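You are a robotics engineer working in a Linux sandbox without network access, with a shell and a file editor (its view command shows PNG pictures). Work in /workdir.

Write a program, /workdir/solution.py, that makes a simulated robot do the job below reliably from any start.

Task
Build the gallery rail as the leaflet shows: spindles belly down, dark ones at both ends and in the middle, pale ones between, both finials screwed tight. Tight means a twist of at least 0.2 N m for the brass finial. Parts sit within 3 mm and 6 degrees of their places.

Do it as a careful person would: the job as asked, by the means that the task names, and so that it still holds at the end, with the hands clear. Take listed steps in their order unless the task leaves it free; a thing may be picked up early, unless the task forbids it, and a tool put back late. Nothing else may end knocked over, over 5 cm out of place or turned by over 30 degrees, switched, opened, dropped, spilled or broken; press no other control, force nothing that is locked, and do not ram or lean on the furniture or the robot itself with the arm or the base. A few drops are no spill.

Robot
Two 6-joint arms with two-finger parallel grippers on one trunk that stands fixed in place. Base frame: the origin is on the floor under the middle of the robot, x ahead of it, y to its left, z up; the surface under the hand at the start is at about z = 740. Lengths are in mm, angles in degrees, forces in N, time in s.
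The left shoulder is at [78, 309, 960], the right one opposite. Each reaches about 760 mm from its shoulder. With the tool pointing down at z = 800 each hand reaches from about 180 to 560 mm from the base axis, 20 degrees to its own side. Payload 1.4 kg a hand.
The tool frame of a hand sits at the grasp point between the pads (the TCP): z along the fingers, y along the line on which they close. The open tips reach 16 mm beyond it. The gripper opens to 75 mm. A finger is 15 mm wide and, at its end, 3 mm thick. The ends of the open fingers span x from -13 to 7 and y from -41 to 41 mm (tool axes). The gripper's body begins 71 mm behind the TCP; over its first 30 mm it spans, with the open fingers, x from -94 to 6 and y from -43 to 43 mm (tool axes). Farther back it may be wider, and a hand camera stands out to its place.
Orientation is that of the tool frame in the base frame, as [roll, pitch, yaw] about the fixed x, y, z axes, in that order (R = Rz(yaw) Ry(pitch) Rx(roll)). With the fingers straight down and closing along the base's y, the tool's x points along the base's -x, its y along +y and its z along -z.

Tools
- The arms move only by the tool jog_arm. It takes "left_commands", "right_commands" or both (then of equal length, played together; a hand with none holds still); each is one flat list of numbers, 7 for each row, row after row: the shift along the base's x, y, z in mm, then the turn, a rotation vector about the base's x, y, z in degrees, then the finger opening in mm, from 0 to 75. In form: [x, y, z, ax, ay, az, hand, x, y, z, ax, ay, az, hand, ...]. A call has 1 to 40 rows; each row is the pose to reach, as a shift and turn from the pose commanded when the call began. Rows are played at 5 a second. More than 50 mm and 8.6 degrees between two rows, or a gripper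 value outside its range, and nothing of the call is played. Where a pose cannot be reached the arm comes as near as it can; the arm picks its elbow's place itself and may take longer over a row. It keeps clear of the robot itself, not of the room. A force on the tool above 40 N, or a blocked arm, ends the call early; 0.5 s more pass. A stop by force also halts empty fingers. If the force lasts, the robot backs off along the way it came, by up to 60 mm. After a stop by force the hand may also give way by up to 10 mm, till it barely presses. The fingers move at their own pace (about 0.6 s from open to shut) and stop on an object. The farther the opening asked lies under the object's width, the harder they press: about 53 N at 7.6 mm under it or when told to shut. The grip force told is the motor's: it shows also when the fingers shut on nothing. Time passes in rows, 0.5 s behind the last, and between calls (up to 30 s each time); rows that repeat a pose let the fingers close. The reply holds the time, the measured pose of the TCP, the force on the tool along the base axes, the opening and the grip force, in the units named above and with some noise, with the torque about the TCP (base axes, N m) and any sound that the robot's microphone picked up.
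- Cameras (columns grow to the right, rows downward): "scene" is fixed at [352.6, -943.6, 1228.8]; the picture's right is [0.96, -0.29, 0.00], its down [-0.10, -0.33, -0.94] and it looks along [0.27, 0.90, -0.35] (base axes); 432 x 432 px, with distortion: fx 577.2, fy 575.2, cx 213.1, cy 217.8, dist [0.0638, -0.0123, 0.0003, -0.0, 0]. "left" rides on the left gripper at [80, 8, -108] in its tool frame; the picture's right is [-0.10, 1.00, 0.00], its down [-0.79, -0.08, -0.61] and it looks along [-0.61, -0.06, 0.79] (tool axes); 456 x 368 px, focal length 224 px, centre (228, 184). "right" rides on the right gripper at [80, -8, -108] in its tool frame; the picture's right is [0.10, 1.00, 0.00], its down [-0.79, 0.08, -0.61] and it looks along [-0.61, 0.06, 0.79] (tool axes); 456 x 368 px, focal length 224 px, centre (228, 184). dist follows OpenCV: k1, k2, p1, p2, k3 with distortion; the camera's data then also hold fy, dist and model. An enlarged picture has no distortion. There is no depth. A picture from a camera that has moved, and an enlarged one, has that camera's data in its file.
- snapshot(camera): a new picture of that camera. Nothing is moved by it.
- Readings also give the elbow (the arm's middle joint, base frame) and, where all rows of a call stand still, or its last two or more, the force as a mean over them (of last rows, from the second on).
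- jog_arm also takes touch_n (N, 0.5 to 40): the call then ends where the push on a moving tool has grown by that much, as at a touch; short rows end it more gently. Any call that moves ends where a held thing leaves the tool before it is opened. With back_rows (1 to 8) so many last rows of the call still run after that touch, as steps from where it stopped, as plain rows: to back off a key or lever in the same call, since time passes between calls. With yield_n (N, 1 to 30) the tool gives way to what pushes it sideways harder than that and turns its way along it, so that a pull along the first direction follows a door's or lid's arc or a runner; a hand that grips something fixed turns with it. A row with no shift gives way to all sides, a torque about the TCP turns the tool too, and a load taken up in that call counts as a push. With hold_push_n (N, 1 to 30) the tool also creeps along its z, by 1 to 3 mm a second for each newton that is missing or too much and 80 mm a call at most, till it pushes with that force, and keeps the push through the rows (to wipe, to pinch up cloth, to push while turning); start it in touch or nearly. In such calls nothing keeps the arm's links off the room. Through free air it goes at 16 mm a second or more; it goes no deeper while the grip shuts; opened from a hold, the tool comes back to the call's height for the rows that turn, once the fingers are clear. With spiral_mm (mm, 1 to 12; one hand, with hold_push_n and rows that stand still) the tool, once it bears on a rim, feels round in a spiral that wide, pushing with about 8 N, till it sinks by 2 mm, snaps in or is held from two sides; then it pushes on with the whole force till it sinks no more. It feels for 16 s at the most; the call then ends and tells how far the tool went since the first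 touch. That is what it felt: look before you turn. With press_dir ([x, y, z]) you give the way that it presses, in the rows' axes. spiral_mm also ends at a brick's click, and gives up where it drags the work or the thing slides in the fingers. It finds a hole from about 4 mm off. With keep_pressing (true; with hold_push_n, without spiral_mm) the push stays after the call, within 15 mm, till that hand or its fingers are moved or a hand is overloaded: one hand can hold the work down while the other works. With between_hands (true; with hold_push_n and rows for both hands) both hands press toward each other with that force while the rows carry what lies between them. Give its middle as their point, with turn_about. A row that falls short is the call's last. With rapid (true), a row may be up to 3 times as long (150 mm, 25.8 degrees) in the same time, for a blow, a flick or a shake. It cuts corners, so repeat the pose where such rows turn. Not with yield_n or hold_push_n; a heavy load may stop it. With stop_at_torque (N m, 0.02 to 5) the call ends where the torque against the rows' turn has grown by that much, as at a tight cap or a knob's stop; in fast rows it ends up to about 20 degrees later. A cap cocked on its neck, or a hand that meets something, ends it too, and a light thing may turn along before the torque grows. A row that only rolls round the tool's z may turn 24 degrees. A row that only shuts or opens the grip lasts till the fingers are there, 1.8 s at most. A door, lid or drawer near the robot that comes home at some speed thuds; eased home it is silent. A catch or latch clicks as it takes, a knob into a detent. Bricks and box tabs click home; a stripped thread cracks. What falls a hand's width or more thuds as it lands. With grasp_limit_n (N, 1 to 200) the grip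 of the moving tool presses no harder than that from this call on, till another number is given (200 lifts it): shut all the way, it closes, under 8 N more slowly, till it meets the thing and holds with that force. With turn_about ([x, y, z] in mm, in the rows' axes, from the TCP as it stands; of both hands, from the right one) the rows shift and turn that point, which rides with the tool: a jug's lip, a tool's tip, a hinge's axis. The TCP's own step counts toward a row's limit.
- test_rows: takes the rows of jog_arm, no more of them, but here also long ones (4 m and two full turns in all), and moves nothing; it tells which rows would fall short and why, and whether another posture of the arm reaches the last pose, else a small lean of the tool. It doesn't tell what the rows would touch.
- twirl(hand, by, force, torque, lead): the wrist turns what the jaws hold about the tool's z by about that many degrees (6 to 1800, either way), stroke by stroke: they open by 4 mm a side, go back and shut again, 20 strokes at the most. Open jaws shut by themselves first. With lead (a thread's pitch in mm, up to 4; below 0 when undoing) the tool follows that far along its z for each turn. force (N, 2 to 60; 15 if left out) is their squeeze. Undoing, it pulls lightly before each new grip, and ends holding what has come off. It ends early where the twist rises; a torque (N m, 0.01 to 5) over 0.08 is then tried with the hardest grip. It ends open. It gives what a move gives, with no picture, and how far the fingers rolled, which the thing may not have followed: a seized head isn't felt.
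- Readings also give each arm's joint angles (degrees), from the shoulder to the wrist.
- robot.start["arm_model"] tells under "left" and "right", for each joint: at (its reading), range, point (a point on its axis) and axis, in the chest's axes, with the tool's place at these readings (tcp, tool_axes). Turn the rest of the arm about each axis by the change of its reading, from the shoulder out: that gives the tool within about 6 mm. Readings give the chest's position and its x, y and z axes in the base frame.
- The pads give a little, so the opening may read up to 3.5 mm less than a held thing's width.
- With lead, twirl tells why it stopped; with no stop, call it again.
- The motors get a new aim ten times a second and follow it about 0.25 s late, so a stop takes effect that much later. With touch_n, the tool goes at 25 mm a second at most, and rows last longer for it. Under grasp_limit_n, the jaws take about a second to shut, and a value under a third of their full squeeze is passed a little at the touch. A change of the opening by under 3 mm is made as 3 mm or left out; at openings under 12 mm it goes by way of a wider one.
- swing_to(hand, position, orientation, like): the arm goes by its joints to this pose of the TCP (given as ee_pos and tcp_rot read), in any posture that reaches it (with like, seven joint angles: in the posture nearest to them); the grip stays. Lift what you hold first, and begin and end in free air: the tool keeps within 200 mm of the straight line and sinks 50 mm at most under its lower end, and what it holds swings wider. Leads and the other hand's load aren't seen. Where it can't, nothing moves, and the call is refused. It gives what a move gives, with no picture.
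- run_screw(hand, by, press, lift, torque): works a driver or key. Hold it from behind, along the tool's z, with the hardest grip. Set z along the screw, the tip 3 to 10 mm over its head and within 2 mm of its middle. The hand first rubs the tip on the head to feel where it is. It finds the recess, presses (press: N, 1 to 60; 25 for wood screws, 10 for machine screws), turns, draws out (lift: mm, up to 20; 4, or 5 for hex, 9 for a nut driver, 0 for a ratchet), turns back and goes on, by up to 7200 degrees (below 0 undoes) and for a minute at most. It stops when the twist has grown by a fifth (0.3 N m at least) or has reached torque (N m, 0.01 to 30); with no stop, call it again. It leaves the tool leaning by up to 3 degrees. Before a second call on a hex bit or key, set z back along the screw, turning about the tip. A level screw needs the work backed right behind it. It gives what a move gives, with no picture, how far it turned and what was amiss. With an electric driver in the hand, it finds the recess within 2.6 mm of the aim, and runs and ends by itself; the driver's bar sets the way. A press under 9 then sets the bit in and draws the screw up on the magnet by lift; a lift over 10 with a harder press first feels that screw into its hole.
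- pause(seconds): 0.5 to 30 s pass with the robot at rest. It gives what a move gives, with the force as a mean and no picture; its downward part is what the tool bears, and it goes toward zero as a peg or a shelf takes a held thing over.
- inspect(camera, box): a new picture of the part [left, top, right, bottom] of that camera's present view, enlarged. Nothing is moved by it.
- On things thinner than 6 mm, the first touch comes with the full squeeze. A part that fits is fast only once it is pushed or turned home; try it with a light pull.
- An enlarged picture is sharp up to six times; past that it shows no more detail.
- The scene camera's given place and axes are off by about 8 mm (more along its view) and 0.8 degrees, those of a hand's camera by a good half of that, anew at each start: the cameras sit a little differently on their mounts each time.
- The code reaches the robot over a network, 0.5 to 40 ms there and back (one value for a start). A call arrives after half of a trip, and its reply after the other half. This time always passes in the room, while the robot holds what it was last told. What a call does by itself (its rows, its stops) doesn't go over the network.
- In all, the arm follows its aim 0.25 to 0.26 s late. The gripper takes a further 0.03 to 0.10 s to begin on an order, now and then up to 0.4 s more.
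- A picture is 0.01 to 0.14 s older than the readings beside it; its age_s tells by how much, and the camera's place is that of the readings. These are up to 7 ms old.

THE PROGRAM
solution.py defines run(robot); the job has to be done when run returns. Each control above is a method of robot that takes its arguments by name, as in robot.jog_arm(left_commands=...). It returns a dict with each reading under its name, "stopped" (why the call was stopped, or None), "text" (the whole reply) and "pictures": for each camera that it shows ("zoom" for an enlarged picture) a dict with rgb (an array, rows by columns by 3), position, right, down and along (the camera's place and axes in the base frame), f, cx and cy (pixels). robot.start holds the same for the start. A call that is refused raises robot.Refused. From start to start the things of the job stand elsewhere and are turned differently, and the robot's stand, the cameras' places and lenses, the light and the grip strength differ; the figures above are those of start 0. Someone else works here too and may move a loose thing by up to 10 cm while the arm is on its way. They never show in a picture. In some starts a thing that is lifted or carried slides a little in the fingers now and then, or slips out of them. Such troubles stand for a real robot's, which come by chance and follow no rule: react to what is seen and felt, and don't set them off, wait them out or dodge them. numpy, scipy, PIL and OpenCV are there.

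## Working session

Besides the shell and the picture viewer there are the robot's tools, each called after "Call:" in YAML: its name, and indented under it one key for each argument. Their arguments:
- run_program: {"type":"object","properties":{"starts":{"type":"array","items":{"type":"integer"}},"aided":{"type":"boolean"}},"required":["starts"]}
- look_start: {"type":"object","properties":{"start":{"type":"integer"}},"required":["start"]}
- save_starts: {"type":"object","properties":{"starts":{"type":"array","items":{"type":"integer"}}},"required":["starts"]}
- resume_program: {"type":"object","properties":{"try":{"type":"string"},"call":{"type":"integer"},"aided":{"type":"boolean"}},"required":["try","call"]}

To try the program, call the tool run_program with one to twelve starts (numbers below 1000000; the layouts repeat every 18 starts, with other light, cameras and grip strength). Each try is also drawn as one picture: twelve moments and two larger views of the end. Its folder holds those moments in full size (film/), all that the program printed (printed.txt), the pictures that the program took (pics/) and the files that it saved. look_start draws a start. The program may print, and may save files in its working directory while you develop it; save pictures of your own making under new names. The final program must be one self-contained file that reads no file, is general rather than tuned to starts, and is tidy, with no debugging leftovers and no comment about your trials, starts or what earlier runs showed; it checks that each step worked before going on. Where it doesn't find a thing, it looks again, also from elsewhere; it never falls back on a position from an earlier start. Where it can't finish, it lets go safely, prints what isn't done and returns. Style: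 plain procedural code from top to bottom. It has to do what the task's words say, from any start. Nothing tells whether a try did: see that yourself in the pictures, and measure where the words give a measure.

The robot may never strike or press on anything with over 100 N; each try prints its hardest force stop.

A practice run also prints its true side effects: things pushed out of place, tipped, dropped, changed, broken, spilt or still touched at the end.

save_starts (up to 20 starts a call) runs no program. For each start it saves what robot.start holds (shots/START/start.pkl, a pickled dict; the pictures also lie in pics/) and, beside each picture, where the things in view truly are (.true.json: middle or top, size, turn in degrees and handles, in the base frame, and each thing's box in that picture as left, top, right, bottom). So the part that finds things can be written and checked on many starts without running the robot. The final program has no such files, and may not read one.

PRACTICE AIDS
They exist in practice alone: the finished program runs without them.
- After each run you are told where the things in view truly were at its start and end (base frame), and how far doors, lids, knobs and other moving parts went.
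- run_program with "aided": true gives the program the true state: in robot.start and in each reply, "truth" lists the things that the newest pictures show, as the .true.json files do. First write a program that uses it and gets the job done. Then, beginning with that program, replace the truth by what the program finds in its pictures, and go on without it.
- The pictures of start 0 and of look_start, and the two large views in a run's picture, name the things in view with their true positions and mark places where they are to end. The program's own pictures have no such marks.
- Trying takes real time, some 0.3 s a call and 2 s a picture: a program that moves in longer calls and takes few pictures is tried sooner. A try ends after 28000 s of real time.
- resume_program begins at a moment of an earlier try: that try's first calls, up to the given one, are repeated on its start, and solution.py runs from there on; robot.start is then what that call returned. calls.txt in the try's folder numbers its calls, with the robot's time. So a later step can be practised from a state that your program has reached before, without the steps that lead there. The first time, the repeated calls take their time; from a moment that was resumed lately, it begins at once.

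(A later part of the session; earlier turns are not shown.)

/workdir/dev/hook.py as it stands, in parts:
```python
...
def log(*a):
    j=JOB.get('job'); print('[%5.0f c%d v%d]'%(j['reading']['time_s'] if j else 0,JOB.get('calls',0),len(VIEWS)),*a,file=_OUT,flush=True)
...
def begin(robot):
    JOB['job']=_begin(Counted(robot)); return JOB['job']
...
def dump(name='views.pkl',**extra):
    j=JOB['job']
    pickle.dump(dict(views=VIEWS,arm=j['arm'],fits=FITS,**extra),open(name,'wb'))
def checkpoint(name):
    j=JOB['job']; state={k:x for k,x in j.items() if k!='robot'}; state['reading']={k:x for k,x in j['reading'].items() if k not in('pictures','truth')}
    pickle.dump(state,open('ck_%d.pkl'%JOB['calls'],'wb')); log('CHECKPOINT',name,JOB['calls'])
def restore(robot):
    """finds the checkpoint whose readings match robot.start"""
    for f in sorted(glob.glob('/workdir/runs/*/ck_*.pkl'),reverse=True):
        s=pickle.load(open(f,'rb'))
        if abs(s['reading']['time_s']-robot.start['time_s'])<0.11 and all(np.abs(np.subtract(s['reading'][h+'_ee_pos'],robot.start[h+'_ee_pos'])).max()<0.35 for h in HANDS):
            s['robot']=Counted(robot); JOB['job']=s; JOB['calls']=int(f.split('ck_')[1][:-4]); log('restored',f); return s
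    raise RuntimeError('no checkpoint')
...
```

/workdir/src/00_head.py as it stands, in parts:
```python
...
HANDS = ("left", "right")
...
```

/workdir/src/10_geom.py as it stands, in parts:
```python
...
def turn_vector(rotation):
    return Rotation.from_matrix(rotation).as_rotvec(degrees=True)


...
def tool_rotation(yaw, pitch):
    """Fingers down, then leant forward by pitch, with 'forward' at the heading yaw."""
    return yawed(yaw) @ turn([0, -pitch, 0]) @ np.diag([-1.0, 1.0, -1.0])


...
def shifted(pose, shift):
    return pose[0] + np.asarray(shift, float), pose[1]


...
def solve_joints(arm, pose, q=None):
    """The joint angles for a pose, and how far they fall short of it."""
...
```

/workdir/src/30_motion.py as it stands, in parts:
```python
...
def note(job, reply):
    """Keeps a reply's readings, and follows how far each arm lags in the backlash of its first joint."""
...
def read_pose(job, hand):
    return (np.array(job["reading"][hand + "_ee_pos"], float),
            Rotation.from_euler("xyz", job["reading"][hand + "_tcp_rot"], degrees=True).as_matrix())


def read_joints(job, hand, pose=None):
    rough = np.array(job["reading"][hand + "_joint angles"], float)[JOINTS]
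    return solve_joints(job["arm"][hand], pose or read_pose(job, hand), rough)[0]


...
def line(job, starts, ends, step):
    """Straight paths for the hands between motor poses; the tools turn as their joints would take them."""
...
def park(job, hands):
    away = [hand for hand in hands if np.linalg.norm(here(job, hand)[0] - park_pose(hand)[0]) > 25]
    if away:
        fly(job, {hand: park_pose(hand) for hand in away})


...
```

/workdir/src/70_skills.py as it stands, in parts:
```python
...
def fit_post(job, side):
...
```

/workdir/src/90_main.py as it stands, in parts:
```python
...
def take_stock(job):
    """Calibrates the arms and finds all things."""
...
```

```bash
cd /workdir && cat src/70_skills.py src/90_main.py dev/hook.py dev/r1.py dev/fits.py dev/build.sh; cat runs/016_start7/out.txt | tail -70; tail -50 runs/016_start7/calls.txt
```

```text
# ---------------------------------------------------------------- taking and setting in

def creep(job, poses, point, end, tolerance):
    """Lowers the tools step by step, steering a point on each over its place in a pose, till it is end mm above it.

    The joints stick and lag, so each step goes by the readings. Tells whether the points got there.
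    """
    for _ in range(45):
        misses = {hand: compose(here(job, hand), standing(point))[0] - compose(pose, standing(point))[0] for hand, pose in poses.items()}
        aligned = all(np.linalg.norm(miss[:2]) < tolerance or miss[2] < -2 for miss in misses.values())
        if aligned and all(miss[2] < end for miss in misses.values()):
            return True
        if any(read_pose(job, hand)[0][2] - job["command"][hand][0][2] > 14 for hand in poses):
            return False
        rows = {}
        for hand, miss in misses.items():
            down = np.clip(0.6 * (miss[2] - max(end, 0) - 2), 1.2, 8) * (miss[2] > end and (aligned or miss[2] > max(end, 0) + 4))
            rows[hand] = [shifted(job["command"][hand], np.r_[np.clip(-0.7 * miss[:2], -2.5, 2.5), -down])]
        play(job, rows)
        check_loads(job)
    return False


def ends_of(kind, pose):
    return along_axis(pose, np.array([0, length_of(kind)]))


def look_again(job, hand, thing, search):
    """Fits a loose part anew from close by."""
    kind = thing["kind"]
    view = look_at(job, hand, ends_of(kind, thing["pose"]), radius_of(kind) + search + 6)
    pose, fit = fit_resting([view], kind, thing["colour"], thing["pose"], solids(job, thing), search, 2 * search)
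    if fit < GOOD_FIT:
        thing["seen"] = False
        raise Trouble(f"a {kind} isn't where it was")
    thing["pose"] = pose


def take(job, hand, thing, tool, held):
    """Grips a part with the tool near a planned pose, and lifts it clear."""
    kind = thing["kind"]
    on_part = compose(inverse(thing["pose"]), tool)
    job["opening"][hand] = opening_for(kind)
    if SIDE[hand] * (tool[0][1] - here(job, OTHER[hand])[0][1]) < 300:
        park(job, [OTHER[hand]])
    fly(job, {hand: approach(tool)})
    look_again(job, hand, thing, 7)
    travel(job, {hand: shifted(compose(thing["pose"], on_part), 10 * UP)}, 15)
    look_again(job, hand, thing, 3)
    tool = compose(thing["pose"], on_part)
    creep(job, {hand: tool}, ZERO, 2, 1.2)
    set_fingers(job, {hand: 0})
    if abs(gap(job, hand) + 2 - 2 * GRIP_RADIUS[kind]) > 5:
        set_fingers(job, {hand: opening_for(kind)})
        raise Trouble(f"the {hand} hand missed a {kind}")
    grip = compose(inverse(here(job, hand)), (thing["pose"][0], tool[1] @ held[1]))
    job["load"][hand] = kind, (grip[0] * [1, 0, 1], grip[1])
    thing.update(seen=False, on=None)
    travel(job, {hand: shifted(tool, 22 * UP)}, 5)
    travel(job, {hand: approach(tool, job["load"][hand])}, 15)


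def across_view(view, point, spread, search):
    """The two freedoms of shifting that a view can tell at a point."""
    ray = unit(point - view["camera"][0])
    sideways = unit(np.cross(ray, UP))
    return [slide(sideways, 4, search), slide(np.cross(sideways, ray), spread, search)]


def fit_load(job, hand, views):
    """Fits the held part, which may have slid along its length or swung between the pads."""
    kind, held = job["load"][hand]
    tool = views[0]["tool"]
    pose, closing = compose(tool, held), tool[1][:, 1]
    axis, across = pose[1][:, 2], np.cross(pose[1][:, 2], closing)
    for search in (4, 14):
        freedoms = [slide(axis, search, search), slide(closing, 2, 1), slide(across, 3, 3),
                    swivel(closing, tool[0], search, 1.5 * search - 4), swivel(across, tool[0], 1)]
        fitted, share, _ = fit_outline(views, kind, pose, freedoms)
        if share > 0.55:
            job["load"][hand] = kind, compose(inverse(tool), fitted)
            return
    raise Trouble(f"the {kind} in the {hand} hand can't be made out")


def sight(job, hand, host, mouth):
    """Looks with both hands at the held part and at the rail or rod that takes it. Gives the point where it enters."""
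    kind, held = job["load"][hand]
    part = kind, compose(here(job, hand), held)
    points = np.vstack([ends_of(*part), mouth - 10 * UP])
    views = [look_at(job, hand, points, 30), look_at(job, OTHER[hand], points, 20)]
    pose = host["pose"]
    for view in views:
        others = in_the_way([view], mouth[None], solids(job, host), 70) + [part]
        freedoms = across_view(view, mouth, 0.5, 7) + [swivel(UP, mouth, 0.2)] * (host["kind"] in BOARD)
        fitted, share, found = fit_outline([view], host["kind"], pose, freedoms, others)
        if share < 0.45 or found < 15:
            job["bottom"]["seen"] = False
            raise Trouble("the bottom rail isn't where it was")
        shift = compose(fitted, compose(inverse(pose), standing(mouth)))[0] - mouth
        if view is views[0]:
            pose, mouth = fitted, mouth + shift
        else:
            view.update(camera=shifted(view["camera"], -shift), tool=shifted(view["tool"], -shift),
                        beside=[(views[0]["tool"], views[0]["gap"])])
            del view["free"]
    fit_load(job, hand, views)
    return mouth


def set_in(job, hand, thing, goal, host, depth):
    """Brings the held part over its socket or rod, steers it in and lowers it by depth."""
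    kind, entry = thing["kind"], goal[0] + depth * UP
    hover = compose(shifted(goal, (depth + 20) * UP), inverse(job["load"][hand][1]))
    fly(job, {hand: above(hover, job["load"][hand]), OTHER[hand]: watch_pose(job, OTHER[hand], entry, hover)})
    mouth = entry
    for _ in range(5):
        travel(job, {hand: compose((mouth + 20 * UP, goal[1]), inverse(job["load"][hand][1]))}, 15)
        for end in (5, -5):
            mouth = sight(job, hand, host, entry)
            held = job["load"][hand][1]
            tool = compose((mouth, goal[1]), inverse(held))
            entered = creep(job, {hand: tool}, held[0], end, 0.6 if end < 0 else 1.0)
        if entered:
            break
    else:
        raise Trouble(f"a {kind} doesn't go in")
    rest = compose(here(job, hand), held)[0][2] - mouth[2] + depth
    play(job, line(job, job["command"], {hand: shifted(job["command"][hand], -(rest + 5) * UP)}, 6))
    del job["load"][hand]
    set_fingers(job, {hand: opening_for(kind)})
    thing.update(pose=goal, seen=True, on=job["bottom"], done=True)
    travel(job, {hand: above(shifted(tool, -depth * UP))}, 15)


def fit_post(job, side):
    rod = job["rods"][side]
    loose = [thing for thing in job["things"] if thing["kind"] == "post" and thing["seen"] and not thing["done"]]
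    thing = max(loose, key=lambda post: side * post["pose"][0][1])
    _, hand, tool, held, goal = best_grip(job, HANDS, thing, spins(rod["pose"][0]))
    take(job, hand, thing, tool, held)
    set_in(job, hand, thing, goal, rod, length_of("rod"))


def begin(robot):
    job = {"robot": robot, "reading": dict(robot.start), "opening": dict.fromkeys(HANDS, 75), "lag": dict.fromkeys(HANDS, 0.0),
           "arm": {hand: read_arm(robot.start, hand) for hand in HANDS}, "load": {}, "things": []}
    job["command"] = {hand: read_pose(job, hand) for hand in HANDS}
    return job


def take_stock(job):
    """Calibrates the arms and finds all things."""
    park(job, HANDS)
    rails, views = calibrate(job)
    for kind, colour, count in KIT:
        for _ in range(count):
            thing = new_thing(job, kind, colour, rails.get(kind))
            if kind in RAILS:
                job[kind] = thing
    job["rods"] = {side: new_thing(job, "rod", None, standing(on_board("bottom", rails["bottom"], side * ROD_AT)), job["bottom"], True)
                   for side in (1, -1)}
    survey(job, views)



# ======== dev hooks
import pickle,time,traceback,sys,os,glob
np.set_printoptions(precision=2,suppress=True,linewidth=200)
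_OUT=open('out.txt','w'); VIEWS=[]; JOB={}
def log(*a):
    j=JOB.get('job'); print('[%5.0f c%d v%d]'%(j['reading']['time_s'] if j else 0,JOB.get('calls',0),len(VIEWS)),*a,file=_OUT,flush=True)
class Counted:
    def __init__(s,r): s.r=r; s.start=r.start; s.Refused=r.Refused
    def __getattr__(s,n):
        def f(**k):
            r=getattr(s.r,n)(**k)
            JOB['calls']=JOB.get('calls',0)+1
            if r.get('truth'): JOB['truth']=r['truth']
            extra=[l for l in r['text'].split('\n') if not l.startswith(('left_','right_','chest','time_s','taken','left joints','right joints','truth')) and 'times; it has' not in l]
            if extra or r.get('stopped'): log('   <',n,r.get('stopped'),'|'.join(extra)[:400])
            return r
        return f
_begin=begin
def begin(robot):
    JOB['job']=_begin(Counted(robot)); return JOB['job']
_look=look
def look(job,hand,box=None):
    v=_look(job,hand,box); v['n']=len(VIEWS); v['call']=JOB['calls']; w={k:x for k,x in v.items() if k!='rgb'}; w['load']=dict(job['load']); w['solids']=solids(job); VIEWS.append(w); return v
def dump(name='views.pkl',**extra):
    j=JOB['job']
    pickle.dump(dict(views=VIEWS,arm=j['arm'],fits=FITS,**extra),open(name,'wb'))
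def checkpoint(name):
    j=JOB['job']; state={k:x for k,x in j.items() if k!='robot'}; state['reading']={k:x for k,x in j['reading'].items() if k not in('pictures','truth')}
    pickle.dump(state,open('ck_%d.pkl'%JOB['calls'],'wb')); log('CHECKPOINT',name,JOB['calls'])
def restore(robot):
    """finds the checkpoint whose readings match robot.start"""
    for f in sorted(glob.glob('/workdir/runs/*/ck_*.pkl'),reverse=True):
        s=pickle.load(open(f,'rb'))
        if abs(s['reading']['time_s']-robot.start['time_s'])<0.11 and all(np.abs(np.subtract(s['reading'][h+'_ee_pos'],robot.start[h+'_ee_pos'])).max()<0.35 for h in HANDS):
            s['robot']=Counted(robot); JOB['job']=s; JOB['calls']=int(f.split('ck_')[1][:-4]); log('restored',f); return s
    raise RuntimeError('no checkpoint')
FITS=[]
_fit_outline=fit_outline
def fit_outline(views,kind,pose,freedoms,others=()):
    r=_fit_outline(views,kind,pose,freedoms,others)
    caller=sys._getframe(1).f_code.co_name; c2=sys._getframe(2).f_code.co_name
    if 'n' in views[0] and c2 not in('survey','<genexpr>','calibrate'):
        for v in views: FITS.append(dict(n=v['n'],camera=v['camera'],tool=v['tool'],beside=v.get('beside',[]),kind=kind,start=pose,pose=r[0],share=r[1],found=r[2],caller=caller,others=list(others),freedoms=freedoms))
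        ref=0 if kind not in BOARD else np.clip((views[0]['tool'][0]-pose[0])@pose[1][:,0],-235,235)*np.eye(3)[0]
        log('    fit',caller,kind,'v%d'%views[0]['n'],'share %.2f n %d'%(r[1],r[2]),'moved',r[0][0]+r[0][1]@(ref+ZERO)-pose[0]-pose[1]@(ref+ZERO),'turn',turn_vector(r[0][1]@pose[1].T))
    return r
def desc(t): return '%s yaw %.0f pitch %.0f'%(t[0].round(1),heading(np.cross(t[1][:,1],UP)),pitch_of(t))
def traced(name,fmt):
    f=globals()[name]
    def g(*a,**k):
        log('>',name,fmt(*a,**k)); return f(*a,**k)
    globals()[name]=g
def show_things(job):
    for t in job['things']: log('  thing',t['kind'],t['colour'],None if t['pose'] is None else (t['pose'][0].round(1),'up' if upright(t['pose']) else 'LYING %.0f'%heading(t['pose'][1][:,2]),round(heading(t['pose'][1][:,0]))),'' if t['seen'] else 'UNSEEN','done' if t['done'] else '')
_creep=creep; _play=play; TRACK=[]
def play(job,paths,**o):
    r=_play(job,paths,**o)
    if TRACK: TRACK[-1]()
    return r
def creep(job,poses,point,end,tolerance):
    rows=[]
    def f(): rows.append('|'.join('%.1f,%.1f,%.1f'%tuple(compose(here(job,h),standing(point))[0]-compose(p,standing(point))[0]) for h,p in poses.items()))
    f(); TRACK.append(f)
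    try: r=_creep(job,poses,point,end,tolerance)
    finally: TRACK.pop()
    log('    creep',end,r,len(rows),' '.join(rows),'lag',[round(read_pose(job,h)[0][2]-job['command'][h][0][2],1) for h in poses]); return r
_set_fingers=set_fingers
def set_fingers(job,openings,**o):
    before={h:here(job,h)[0] for h in openings}
    r=_set_fingers(job,openings,**o); log('    fingers',openings,[(before[h].round(1),(here(job,h)[0]-before[h]).round(1),gap(job,h),job['reading'][h+'_grip_force']) for h in openings]); return r
traced('take',lambda job,hand,thing,tool,held:(hand,thing['kind'],desc(tool)))
def run(robot):
    try:
        if robot.start['time_s']>0: job=restore(robot)
        else:
            job=begin(robot); take_stock(job); checkpoint('stock')
        show_things(job)
        for side in (1,-1):
            fit_post(job,side); checkpoint('post')
        park(job,HANDS); checkpoint('parked')
    except Exception:
        log(traceback.format_exc())
    dump()
exec(open('dev/lib.py').read())
run=glob.glob('runs/%s*'%sys.argv[1])[0]; d=load(run); ims=[]
scale=float(os.environ.get('S',1.3))
for n in map(int,sys.argv[2:]):
    v=get(d,n,False); im=cv2.resize(np.ascontiguousarray(v['rgb']),None,fx=scale,fy=scale,interpolation=cv2.INTER_CUBIC)
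    if not os.environ.get('RAW'):
      for k,f in enumerate(x for x in d['fits'] if x['n']==n):
        v=dict(v,camera=f['camera'],tool=f['tool'],beside=f['beside']); v.pop('free',0)
        pts,_=visible_outline(v,f['kind'],f['pose'],f['others'])
        for u in project(v,pts)[0]: cv2.circle(im,tuple(int(x) for x in np.round(((u+.5)*scale-.5)*16)),12,[(0,255,0),(255,0,255),(0,255,255),(255,255,0)][k%4],-1,cv2.LINE_AA,4)
    ims.append(label(im,n))
sheet(ims,'out/fits.png',int(os.environ.get('C',3)))
#!/bin/bash
cd /workdir
if [ -n "$1" ]; then cat src/*.py dev/hook.py "$@" > solution.py; else cat src/*.py > solution.py; fi
python3 -c "compile(open('solution.py').read(),'s','exec')"
[   76 c91 v0] restored /workdir/runs/012_start7/ck_91.pkl
[   76 c91 v0]   thing bottom red (array([615.9, -49.2, 740. ]), 'up', 83)  
[   76 c91 v0]   thing top red (array([450.1, -58.9, 740. ]), 'up', 91)  
[   76 c91 v0]   thing block tan (array([ 572.9, -353.9,  740. ]), 'up', 173)  
[   76 c91 v0]   thing block tan (array([603.3, 256.7, 740. ]), 'up', 5)  
[   76 c91 v0]   thing spindle red (array([625.2, 258.6, 750. ]), 'up', 0)  
[   76 c91 v0]   thing spindle red (array([537.5, 250.8, 750. ]), 'up', 0)  
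[   76 c91 v0]   thing spindle red (array([ 551. , -351.5,  750. ]), 'up', 0)  
[   76 c91 v0]   thing spindle red (array([ 638.4, -361.4,  750. ]), 'up', 0)  
[   76 c91 v0]   thing spindle tan (array([669. , 262.6, 750. ]), 'up', 0)  
[   76 c91 v0]   thing spindle tan (array([581.4, 254.7, 750. ]), 'up', 0)  
[   76 c91 v0]   thing spindle tan (array([ 507.3, -346.5,  750. ]), 'up', 0)  
[   76 c91 v0]   thing spindle tan (array([ 594.7, -356.4,  750. ]), 'up', 0)  
[   76 c91 v0]   thing post red (array([ 380.3, -159.8,  740. ]), 'up', 0)  
[   76 c91 v0]   thing post red (array([522. , 183.7, 740. ]), 'up', 0)  
[   76 c91 v0]   thing finial brass (array([515.5, 370.1, 740. ]), 'up', 0)  
[   76 c91 v0]   thing finial brass (array([ 518.7, -434.6,  740. ]), 'up', 0)  
[   76 c91 v0]   thing rod None (array([640.4, 164.4, 759. ]), 'up', 0)  done
[   76 c91 v0]   thing rod None (array([ 591.3, -262.8,  759. ]), 'up', 0)  done
[   76 c91 v0] > take ('left', 'post', '[519.7 184.3 790.3] yaw -15 pitch 35')
[   80 c93 v1]     fit fit_resting post v0 share 0.88 n 221 moved [0.77 1.01 0.  ] turn [0. 0. 0.]
[   82 c95 v2]     fit fit_resting post v1 share 0.79 n 185 moved [-0.75  1.69  0.  ] turn [0. 0. 0.]
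[   87 c101 v2]     creep 2 True 7 3.2,-0.6,13.6 -0.4,-1.1,6.9 -0.1,-0.5,5.8 0.0,-0.3,4.9 0.1,-0.4,3.1 0.4,-0.5,2.0 -0.3,-0.3,1.3 lag [np.float64(3.5)]
[   88 c102 v2]     fingers {'left': 0} [(array([519.4, 186.8, 791.5]), array([ 0.4, -0.1, -0.1]), 22.4, 55.0)]
[   96 c108 v4]     fit sight rod v2 share 0.92 n 66 moved [-0.06 -0.3   0.04] turn [0. 0. 0.]
[   96 c108 v4]     fit sight rod v3 share 0.59 n 32 moved [-2.36  1.66  0.  ] turn [0. 0. 0.]
[   96 c108 v4]     fit fit_load post v2 share 0.84 n 228 moved [-0.98 -0.01 -0.39] turn [-0.5  -0.23  0.01]
[   98 c110 v4]     creep 5 True 3 -4.5,-1.3,5.4 -5.6,-0.4,0.7 -7.1,1.8,-4.8 lag [np.float64(-23.1)]
[   98 c112 v6]     fit sight rod v4 share 0.95 n 41 moved [-0.29 -0.97  0.02] turn [0. 0. 0.]
[   98 c112 v6]     fit sight rod v5 share 0.53 n 24 moved [-2.9   2.04  0.  ] turn [0. 0. 0.]
[   98 c112 v6]     fit fit_load post v4 share 0.64 n 173 moved [ 1.27 -0.43 -0.2 ] turn [-0.47 -1.29  0.  ]
[  102 c116 v6]     creep -5 False 5 -5.6,2.0,-5.0 -2.7,1.7,1.7 7.1,-1.0,16.7 9.2,-1.5,11.5 13.3,-2.4,23.6 lag [np.float64(18.0)]
[  103 c119 v8]     fit sight rod v6 share 0.52 n 31 moved [0.02 0.05 0.01] turn [0. 0. 0.]
[  103 c119 v8]     fit sight rod v7 share 0.73 n 40 moved [-2.28  1.61  0.01] turn [0. 0. 0.]
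[  103 c119 v8]     fit fit_load post v6 share 0.55 n 150 moved [ 0.83 -0.16  0.09] turn [-0.09 -1.31 -0.02]
[  104 c120 v8]     creep 5 True 2 -9.4,1.7,6.0 -7.9,1.4,-4.5 lag [np.float64(-23.4)]
[  104 c122 v10]     fit sight rod v8 share 0.47 n 20 moved [-0.41 -1.32  0.  ] turn [0. 0. 0.]
[  104 c122 v10]     fit sight rod v9 share 0.59 n 26 moved [-2.7  1.9  0. ] turn [0. 0. 0.]
[  104 c122 v10]     fit fit_load post v8 share 0.53 n 144 moved [-0.4   0.14  0.26] turn [0.   0.25 0.  ]
[  104 c122 v10]     fit fit_load post v8 share 0.32 n 97 moved [ 6.49 -1.21 -4.79] turn [-0.74 -5.82 -0.02]
[  104 c122 v10] Traceback (most recent call last):
  File "solution.py", line 1541, in run
    fit_post(job,side); checkpoint('post')
    ~~~~~~~~^^^^^^^^^^
  File "solution.py", line 1438, in fit_post
    set_in(job, hand, thing, goal, rod, length_of("rod"))
    ~~~~~~^^^^^^^^^^^^^^^^^^^^^^^^^^^^^^^^^^^^^^^^^^^^^^^
  File "solution.py", line 1416, in set_in
    mouth = sight(job, hand, host, entry)
  File "solution.py", line 1403, in sight
    fit_load(job, hand, views)
    ~~~~~~~~^^^^^^^^^^^^^^^^^^
  File "solution.py", line 1379, in fit_load
    raise Trouble(f"the {kind} in the {hand} hand can't be made out")
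<run_path>.Trouble: the post in the left hand can't be made out

73 63.6 s jog_arm
74 64.5 s jog_arm
75 64.6 s inspect
76 64.7 s inspect
77 64.8 s inspect
78 64.8 s inspect
79 66.7 s jog_arm
80 67.7 s jog_arm
81 67.7 s inspect
82 67.8 s inspect
83 67.9 s inspect
84 67.9 s inspect
85 69.5 s jog_arm
86 69.5 s inspect
87 69.5 s inspect
88 72.7 s jog_arm
89 72.7 s inspect
90 72.8 s inspect
91 75.7 s jog_arm
92 80.3 s jog_arm
93 80.3 s inspect
94 82.4 s jog_arm
95 82.4 s inspect
96 83.2 s jog_arm
97 84.0 s jog_arm
98 84.7 s jog_arm
99 85.5 s jog_arm
100 86.2 s jog_arm
101 87.0 s jog_arm
102 88.1 s jog_arm
103 89.8 s jog_arm
104 92.2 s jog_arm
105 95.5 s jog_arm
106 96.5 s jog_arm
107 96.5 s inspect
108 96.6 s inspect
109 97.5 s jog_arm
110 98.2 s jog_arm
111 98.2 s inspect
112 98.3 s inspect
113 99.2 s jog_arm
114 100.0 s jog_arm
115 100.7 s jog_arm
116 101.5 s jog_arm
117 102.6 s jog_arm
118 102.7 s inspect
119 102.7 s inspect
120 103.6 s jog_arm
121 103.7 s inspect
122 103.7 s inspect
```

```bash
cd /workdir && cat >> dev/hook.py <<'EOF'
VERBOSE=[0]
_play2=play
def play(job,paths,**o):
    r=_play2(job,paths,**o)
    if VERBOSE[0]:
        for h,path in paths.items():
            rp=read_pose(job,h); c=job['command'][h]; q=read_joints(job,h); qc,miss=solve_joints(job['arm'][h],c,q)
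            log('      play',h,len(path),'cmd',c[0].round(1),'read-cmd',(rp[0]-c[0]).round(1),turn_vector(rp[1]@c[1].T).round(1),'q',np.array(job['reading'][h+'_joint angles']),'dq',(q-qc).round(2),'F',job['reading'][h+'_force'])
    return r
EOF
cat > dev/r1.py <<'EOF'
def run(robot):
    try:
        if robot.start['time_s']>0: job=restore(robot)
        else:
            job=begin(robot); take_stock(job); checkpoint('stock')
        VERBOSE[0]=1
        for side in (1,-1):
            fit_post(job,side); checkpoint('post')
        park(job,HANDS); checkpoint('parked')
    except Exception:
        log(traceback.format_exc())
    dump()
EOF
dev/build.sh dev/r1.py; S=1.3 C=2 python3 dev/fits.py 016 2 3 4 5
```

```text
(no output)
```

Call:
resume_program:
  try: "runs/012_start7"
  call: 91

```text
start 7: the program ran to its end; ended at 104 s after 31 calls; force stops 0; side effects: gallery post0 is still touched; picture: runs/017_start7/film.png
truly, at the start (base frame, mm): bottom rail middle [599.0, -46.0, 798.0], turned -96.0 degrees; top rail middle [435.0, -55.0, 747.0], turned -89.0 degrees; end post middle [505.0, 189.0, 775.0], turned -50.0 degrees; end post middle [365.0, -156.0, 775.0], turned 176.0 degrees; dark spindle middle [522.0, 255.0, 797.0], turned -85.0 degrees; pale spindle middle [566.0, 259.0, 797.0], turned -85.0 degrees; pale spindle middle [581.0, -352.0, 797.0], turned -96.0 degrees; dark spindle middle [538.0, -347.0, 797.0], turned -96.0 degrees; dark spindle middle [609.0, 263.0, 797.0], turned -85.0 degrees; pale spindle middle [494.0, -343.0, 797.0], turned -96.0 degrees; pale spindle middle [653.0, 267.0, 797.0], turned -85.0 degrees; dark spindle middle [625.0, -357.0, 797.0], turned -96.0 degrees; brass finial middle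 [499.0, 374.0, 757.0], turned -56.0 degrees; brass finial middle [507.0, -430.0, 757.0], turned -89.0 degrees; spindle block middle [588.0, 261.0, 751.0], turned -85.0 degrees; spindle block middle [560.0, -350.0, 751.0], turned -96.0 degrees
truly, at the end (base frame, mm): bottom rail middle [599.0, -46.0, 798.0], turned -96.0 degrees; top rail middle [435.0, -55.0, 747.0], turned -89.0 degrees; end post middle [623.0, 170.0, 911.0], turned -47.0 degrees; end post middle [365.0, -156.0, 775.0], turned 176.0 degrees; dark spindle middle [522.0, 255.0, 797.0], turned -85.0 degrees; pale spindle middle [566.0, 259.0, 797.0], turned -85.0 degrees; pale spindle middle [581.0, -352.0, 797.0], turned -96.0 degrees; dark spindle middle [538.0, -347.0, 797.0], turned -96.0 degrees; dark spindle middle [609.0, 263.0, 797.0], turned -85.0 degrees; pale spindle middle [494.0, -343.0, 797.0], turned -96.0 degrees; pale spindle middle [653.0, 267.0, 797.0], turned -85.0 degrees; dark spindle middle [625.0, -357.0, 797.0], turned -96.0 degrees; brass finial middle [499.0, 374.0, 757.0], turned -56.0 degrees; brass finial middle [507.0, -430.0, 757.0], turned -89.0 degrees; spindle block middle [588.0, 261.0, 751.0], turned -85.0 degrees; leaflet middle [786.0, -180.0, 873.0], turned -86.0 degrees
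```

View /workdir/out/fits.png

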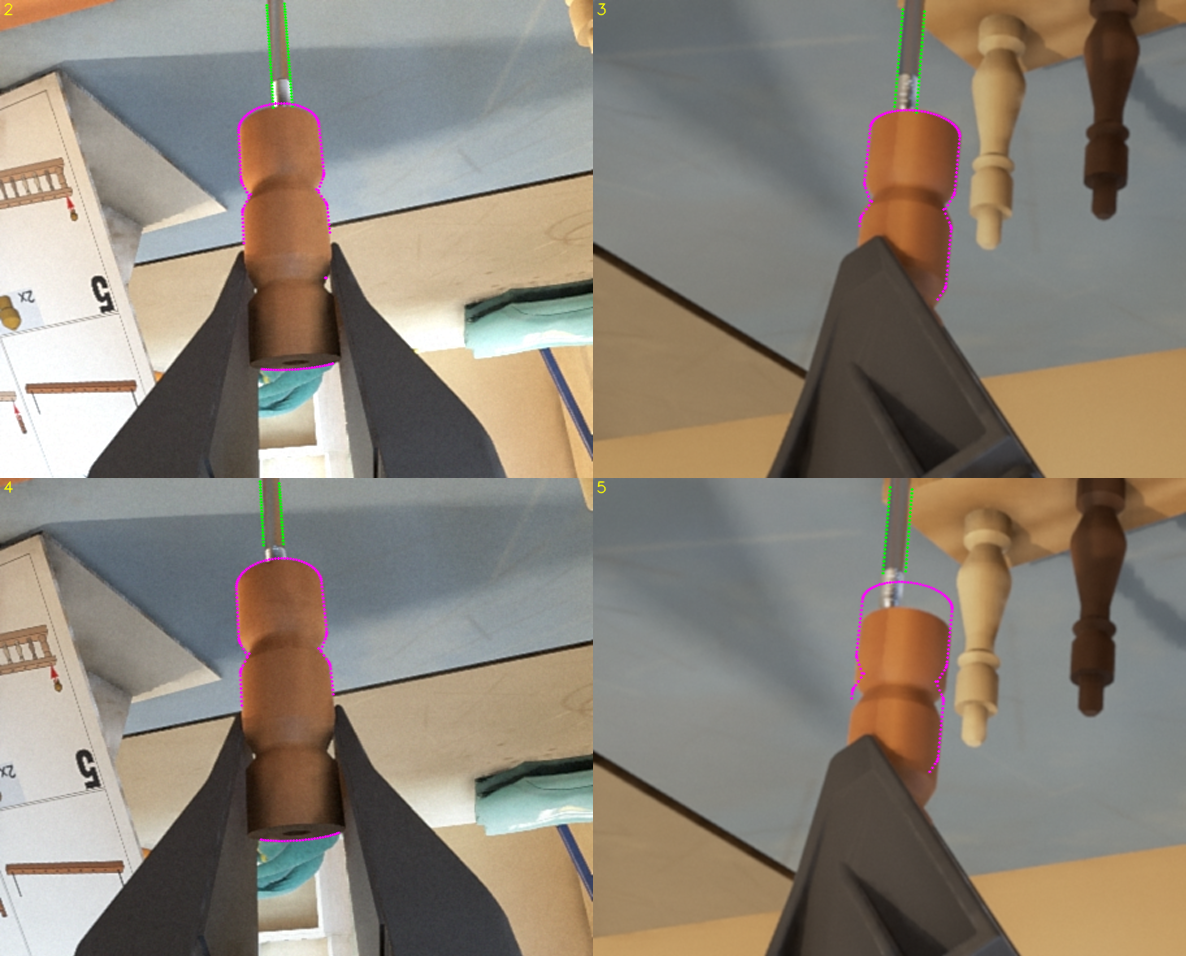

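```bash
cd /workdir && cut -c1-260 runs/017_start7/out.txt | grep -v "^ \|Trace"
```

```text
[   76 c91 v0] restored /workdir/runs/012_start7/ck_91.pkl
[   76 c91 v0] > take ('left', 'post', '[519.7 184.3 790.3] yaw -15 pitch 35')
[   80 c92 v0]       play left 12 cmd [506.9 191.6 874.5] read-cmd [-3.1  1.4  0.1] [-0.2  0.4  0.3] q [13.8 26.6  0.  98.3 24.8 90.4 -0.3] dq [-0.17 -0.45  0.53  0.26 -0.18  0.22] F [0.0, 1.0, 1.4]
[   80 c93 v1]     fit fit_resting post v0 share 0.90 n 224 moved [-0.24  0.64  0.  ] turn [0. 0. 0.]
[   82 c94 v1]       play left 7 cmd [506.2 191.5 790.9] read-cmd [ 1.5 -0.2  2.8] [-0.3 -0.1  0.3] q [ 13.8  35.7   0.  104.9   8.7  90.5  -0.2] dq [-0.1  -0.19 -0.41  0.43 -0.15  0.28] F [1.3, -0.4, 1.1]
[   82 c95 v2]     fit fit_resting post v1 share 0.80 n 188 moved [0.11 1.23 0.  ] turn [0. 0. 0.]
[   83 c96 v2]       play left 1 cmd [505.1 192.1 785.6] read-cmd [ 1.2 -0.3  2.9] [-0.3 -0.1  0.3] q [ 13.8  36.2   0.  105.6   7.5  90.5  -0.2] dq [-0.08 -0.27 -0.3   0.41 -0.14  0.3 ] F [-0.2, 0.5, 1.8]
[   84 c97 v2]       play left 1 cmd [505.1 192.4 783.3] read-cmd [ 0.7 -1.3  3.5] [-0.3 -0.2  0.2] q [ 13.9  36.3   0.  106.    7.   90.5  -0.2] dq [ 0.07 -0.42 -0.14  0.3  -0.12  0.34] F [0.1, 0.6, 1.4]
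[   85 c98 v2]       play left 1 cmd [505.3 193.2 782.1] read-cmd [ 0.9 -0.8  3.9] [-0.3 -0.2  0.4] q [ 13.7  36.4   0.  105.9   6.8  90.5  -0.3] dq [ 0.01 -0.48 -0.16  0.38 -0.05  0.46] F [0.7, -0.3, 0.4]
[   86 c99 v2]       play left 1 cmd [505.5 193.7 780.9] read-cmd [ 0.8 -0.9  3.6] [-0.3 -0.1  0.4] q [ 13.7  36.7   0.  105.9   6.6  90.5  -0.3] dq [ 0.03 -0.4  -0.26  0.5  -0.04  0.48] F [-0.4, -0.9, 2.1]
[   86 c100 v2]       play left 1 cmd [505.6 194.  779.7] read-cmd [ 1.3 -0.9  3.4] [-0.3 -0.1  0.4] q [ 13.6  36.9   0.  105.9   6.4  90.4  -0.3] dq [ 0.01 -0.29 -0.4   0.53 -0.05  0.46] F [-0.6, -0.5, 0.5]
[   87 c101 v2]       play left 1 cmd [505.2 194.  778.5] read-cmd [ 1.  -1.2  3.7] [-0.3 -0.2  0.3] q [ 13.7  36.9   0.  106.2   6.1  90.5  -0.3] dq [ 0.05 -0.42 -0.2   0.36 -0.08  0.41] F [1.1, -0.1, 0.5]
[   87 c101 v2]     creep 2 True 7 1.5,-0.9,12.9 0.1,-0.5,7.7 -0.4,-1.0,6.0 -0.2,-0.8,5.2 -0.1,-0.4,3.7 0.5,-0.0,2.3 -0.1,0.1,1.4 lag [np.float64(3.7)]
[   88 c102 v2]       play left 2 cmd [505.2 194.  778.5] read-cmd [ 1.6 -1.   3.6] [-0.4 -0.5  0.4] q [ 13.7  36.9   0.  106.4   5.6  90.4  -0.3] dq [ 0.01 -0.45  0.02 -0.12 -0.05  0.47] F [-0.1, -0.2, 0.9]
[   88 c102 v2]     fingers {'left': 0} [(array([519.5, 186.3, 791.7]), array([ 0.5, -0.1, -0. ]), 22.4, 55.0)]
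[   90 c103 v2]       play left 6 cmd [506.3 192.8 802.8] read-cmd [-2.   0.3 -5. ] [-0.1  0.5  0.2] q [ 13.7  34.9   0.  105.   10.   90.4  -0.4] dq [-0.06  0.5   0.36 -0.42 -0.16  0.22] F [0.0, 0.3, -0.2]
[   92 c104 v2]       play left 9 cmd [506.9 193.7 910.1] read-cmd [-1.3  0.4 -4.7] [-0.1  0.5  0.3] q [13.5 25.   0.  93.5 31.3 90.3 -0.5] dq [-0.08  0.29  0.53 -0.39 -0.11  0.28] F [1.6, -0.6, -1.3]
[   96 c105 v2]       play left 13 cmd [626.5 172.  918.5] read-cmd [ -5.4   0.  -13.1] [0.8 2.3 0.2] q [13.  61.   0.  31.6 58.6 90.3 -0.8] dq [ 0.22  1.75 -1.14  1.84  0.4   0.26] F [12.1, -3.4, 2.9]
[   96 c105 v2]       play right 13 cmd [ 454.4  -69.3 1042.1] read-cmd [ 1.7 -0.   1.8] [ 0.   0.2 -0.4] q [ 26.   24.5   0.   63.4  61.9  72.2 -24.8] dq [-0.09  0.61 -1.33  0.75  0.11  0.34] F [-3.0, -1.5, -2.0]
[   96 c106 v2]       play left 2 cmd [626.5 172.  918.5] read-cmd [ -3.1  -0.7 -12.3] [0.6 1.8 0.2] q [13.  60.9  0.  31.6 58.  90.3 -0.8] dq [ 0.23  1.72 -1.09  1.21  0.4   0.28] F [12.6, -1.8, 2.3]
[   96 c108 v4]     fit sight rod v2 share 0.93 n 67 moved [-0.09 -0.42  0.05] turn [0. 0. 0.]
[   96 c108 v4]     fit sight rod v3 share 0.67 n 36 moved [-2.13  1.48  0.  ] turn [0. 0. 0.]
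[   96 c108 v4]     fit fit_load post v2 share 0.83 n 226 moved [-0.41  0.15 -0.34] turn [ 0.08 -0.47 -0.  ]
[   98 c109 v4]       play left 1 cmd [629.  172.2 918.5] read-cmd [ -6.2  -0.1 -16.4] [0.9 2.7 0.2] q [12.9 62.9  0.  28.4 60.2 90.3 -0.9] dq [ 0.24  2.07 -1.15  1.93  0.43  0.28] F [6.9, -1.5, 0.2]
[   98 c110 v4]       play left 1 cmd [631.5 171.7 918.5] read-cmd [ -8.1   0.3 -21. ] [1.  3.4 0.2] q [12.9 65.5  0.  24.3 62.5 90.3 -0.9] dq [ 0.25  2.29 -0.75  2.01  0.44  0.28] F [8.4, -3.4, 0.2]
[   98 c110 v4]     creep 5 True 3 -4.9,-0.2,6.6 -6.3,0.7,2.2 -6.3,0.8,-2.7 lag [np.float64(-21.0)]
[   98 c112 v6]     fit sight rod v4 share 0.93 n 50 moved [-0.16 -0.58  0.02] turn [0. 0. 0.]
[   98 c112 v6]     fit sight rod v5 share 0.60 n 29 moved [-2.32  1.63  0.01] turn [0. 0. 0.]
[   98 c112 v6]     fit fit_load post v4 share 0.67 n 181 moved [ 1.69 -0.54 -0.38] turn [-0.66 -0.63  0.03]
[   99 c113 v6]       play left 1 cmd [634.  171.4 917.3] read-cmd [ -9.   -1.  -20.6] [1.  3.4 0. ] q [13.1 68.3  0.  18.7 65.2 90.3 -0.9] dq [0.39 1.76 0.19 1.6  0.42 0.23] F [-3.3, 0.7, -0.2]
[  100 c114 v6]       play left 1 cmd [636.  171.4 916.1] read-cmd [ 2.2 -2.   7.7] [-0.1 -1.5  0.3] q [12.9 67.2  0.  16.4 63.7 90.2 -0.9] dq [ 0.25 -1.95  2.59 -1.97  0.47  0.33] F [-4.2, 0.4, 1.5]
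[  101 c115 v6]       play left 1 cmd [633.5 173.7 908.1] read-cmd [ 3.7 -3.2  6. ] [-0.2 -1.5  0.1] q [12.7 61.4  0.  30.  55.7 90.1 -1. ] dq [ 0.3  -0.78  0.7  -1.47  0.33  0.29] F [7.9, -1.5, 0.6]
[  102 c116 v6]       play left 1 cmd [631.  175.2 900.1] read-cmd [13.3 -6.2 36.1] [-1.2 -6.   0.2] q [12.7 56.5  0.  36.3 49.8 90.1 -1. ] dq [ 0.42 -2.99 -0.18 -2.99  0.52  0.45] F [-6.0, 1.2, 5.0]
[  102 c116 v6]     creep -5 False 5 -4.5,0.4,-3.0 -2.8,-0.1,-3.9 13.9,-3.3,24.9 13.1,-2.1,15.4 23.6,-4.4,39.4 lag [np.float64(36.1)]
[  103 c117 v6]       play left 3 cmd [626.  171.4 919.7] read-cmd [ -5.    1.5 -12. ] [0.4 1.9 0.1] q [12.9 63.5  0.  25.9 62.5 90.3 -1. ] dq [-0.04  0.04  2.12 -0.22  0.01  0.07] F [10.2, -2.3, 0.8]
[  103 c119 v8]     fit sight rod v6 share 0.94 n 65 moved [-0.37 -1.23  0.03] turn [0. 0. 0.]
[  103 c119 v8]     fit sight rod v7 share 0.58 n 34 moved [-2.44  1.6  -0.15] turn [0. 0. 0.]
[  103 c119 v8]     fit fit_load post v6 share 0.56 n 152 moved [ 0.32 -0.21  0.64] turn [-0.75 -2.53  0.  ]
[  104 c120 v8]       play left 1 cmd [628.5 169.3 919.7] read-cmd [ -8.7   3.  -23.2] [0.8 3.6 0.1] q [13.  68.9  0.  17.3 67.4 90.3 -1. ] dq [-0.1   0.36  3.64 -0.21  0.    0.  ] F [3.1, -0.9, -2.1]
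[  104 c120 v8]     creep 5 True 2 -5.7,3.1,8.0 -8.3,2.9,-3.8 lag [np.float64(-23.2)]
[  104 c122 v10]     fit sight rod v8 share 0.37 n 21 moved [-0.69 -2.19  0.01] turn [0. 0. 0.]
<run_path>.Trouble: the bottom rail isn't where it was
```

```bash
cd /workdir && cat > dev/x1.py <<'EOF'
def run(robot):
    try:
        job=restore(robot); h='left'; R=job['robot']
        def show(tag,r):
            note(job,r); rp=read_pose(job,h); c=job['command'][h]
            log(tag,'t %.2f'%r['time_s'],'read-cmd',(rp[0]-c[0]).round(1),turn_vector(rp[1]@c[1].T).round(1),'q',np.array(job['reading'][h+'_joint angles']),'F',job['reading'][h+'_force'],job['reading'][h+'_ft_torque'])
        for x in (560,600,626):
            goal=(np.array([x,172,935.]),tool_rotation(13,29))
            play(job,line(job,job['command'],{h:goal},30))
            log('IK',solve_joints(job['arm'][h],goal,read_joints(job,h))[0])
            show('arrived',job['reading'])
            for k in range(3): show('  pause',R.pause(seconds=0.5))
            for dx in (3,3,-3,-3,-3):
                play(job,{h:[shifted(job['command'][h],[dx,0,0])]})
                log('IK',solve_joints(job['arm'][h],job['command'][h],read_joints(job,h))[0])
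                show('step %d'%dx,job['reading'])
                if x>600:
                  for k in range(2): show('  snap',R.snapshot(camera='left'))
                for k in range(2): show('  pause',R.pause(seconds=0.5))
        log(R.pause(seconds=0.5)['text'])
    except Exception:
        log(traceback.format_exc())
EOF
dev/build.sh dev/x1.py
```

```text
(no output)
```

Call:
resume_program:
  try: "runs/012_start7"
  call: 91

```text
start 7: the program ran to its end; ended at 119 s after 44 calls; force stops 0; side effects: none; picture: runs/018_start7/film.png
truly, at the start (base frame, mm): bottom rail middle [599.0, -46.0, 798.0], turned -96.0 degrees; top rail middle [435.0, -55.0, 747.0], turned -89.0 degrees; end post middle [505.0, 189.0, 775.0], turned -50.0 degrees; end post middle [365.0, -156.0, 775.0], turned 176.0 degrees; dark spindle middle [522.0, 255.0, 797.0], turned -85.0 degrees; pale spindle middle [566.0, 259.0, 797.0], turned -85.0 degrees; pale spindle middle [581.0, -352.0, 797.0], turned -96.0 degrees; dark spindle middle [538.0, -347.0, 797.0], turned -96.0 degrees; dark spindle middle [609.0, 263.0, 797.0], turned -85.0 degrees; pale spindle middle [494.0, -343.0, 797.0], turned -96.0 degrees; pale spindle middle [653.0, 267.0, 797.0], turned -85.0 degrees; dark spindle middle [625.0, -357.0, 797.0], turned -96.0 degrees; brass finial middle [499.0, 374.0, 757.0], turned -56.0 degrees; brass finial middle [507.0, -430.0, 757.0], turned -89.0 degrees; spindle block middle [588.0, 261.0, 751.0], turned -85.0 degrees; spindle block middle [560.0, -350.0, 751.0], turned -96.0 degrees
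truly, at the end (base frame, mm): bottom rail middle [599.0, -46.0, 798.0], turned -96.0 degrees; top rail middle [435.0, -55.0, 747.0], turned -89.0 degrees; end post middle [505.0, 189.0, 775.0], turned -50.0 degrees; end post middle [365.0, -156.0, 775.0], turned 176.0 degrees; pale spindle middle [566.0, 259.0, 797.0], turned -85.0 degrees; pale spindle middle [581.0, -352.0, 797.0], turned -96.0 degrees; dark spindle middle [538.0, -347.0, 797.0], turned -96.0 degrees; dark spindle middle [609.0, 263.0, 797.0], turned -85.0 degrees; pale spindle middle [494.0, -343.0, 797.0], turned -96.0 degrees; pale spindle middle [653.0, 267.0, 797.0], turned -85.0 degrees; dark spindle middle [625.0, -357.0, 797.0], turned -96.0 degrees; brass finial middle [499.0, 374.0, 757.0], turned -56.0 degrees; brass finial middle [507.0, -430.0, 757.0], turned -89.0 degrees; spindle block middle [588.0, 261.0, 751.0], turned -85.0 degrees; spindle block middle [560.0, -350.0, 751.0], turned -96.0 degrees; leaflet middle [786.0, -180.0, 873.0], turned -86.0 degrees
```

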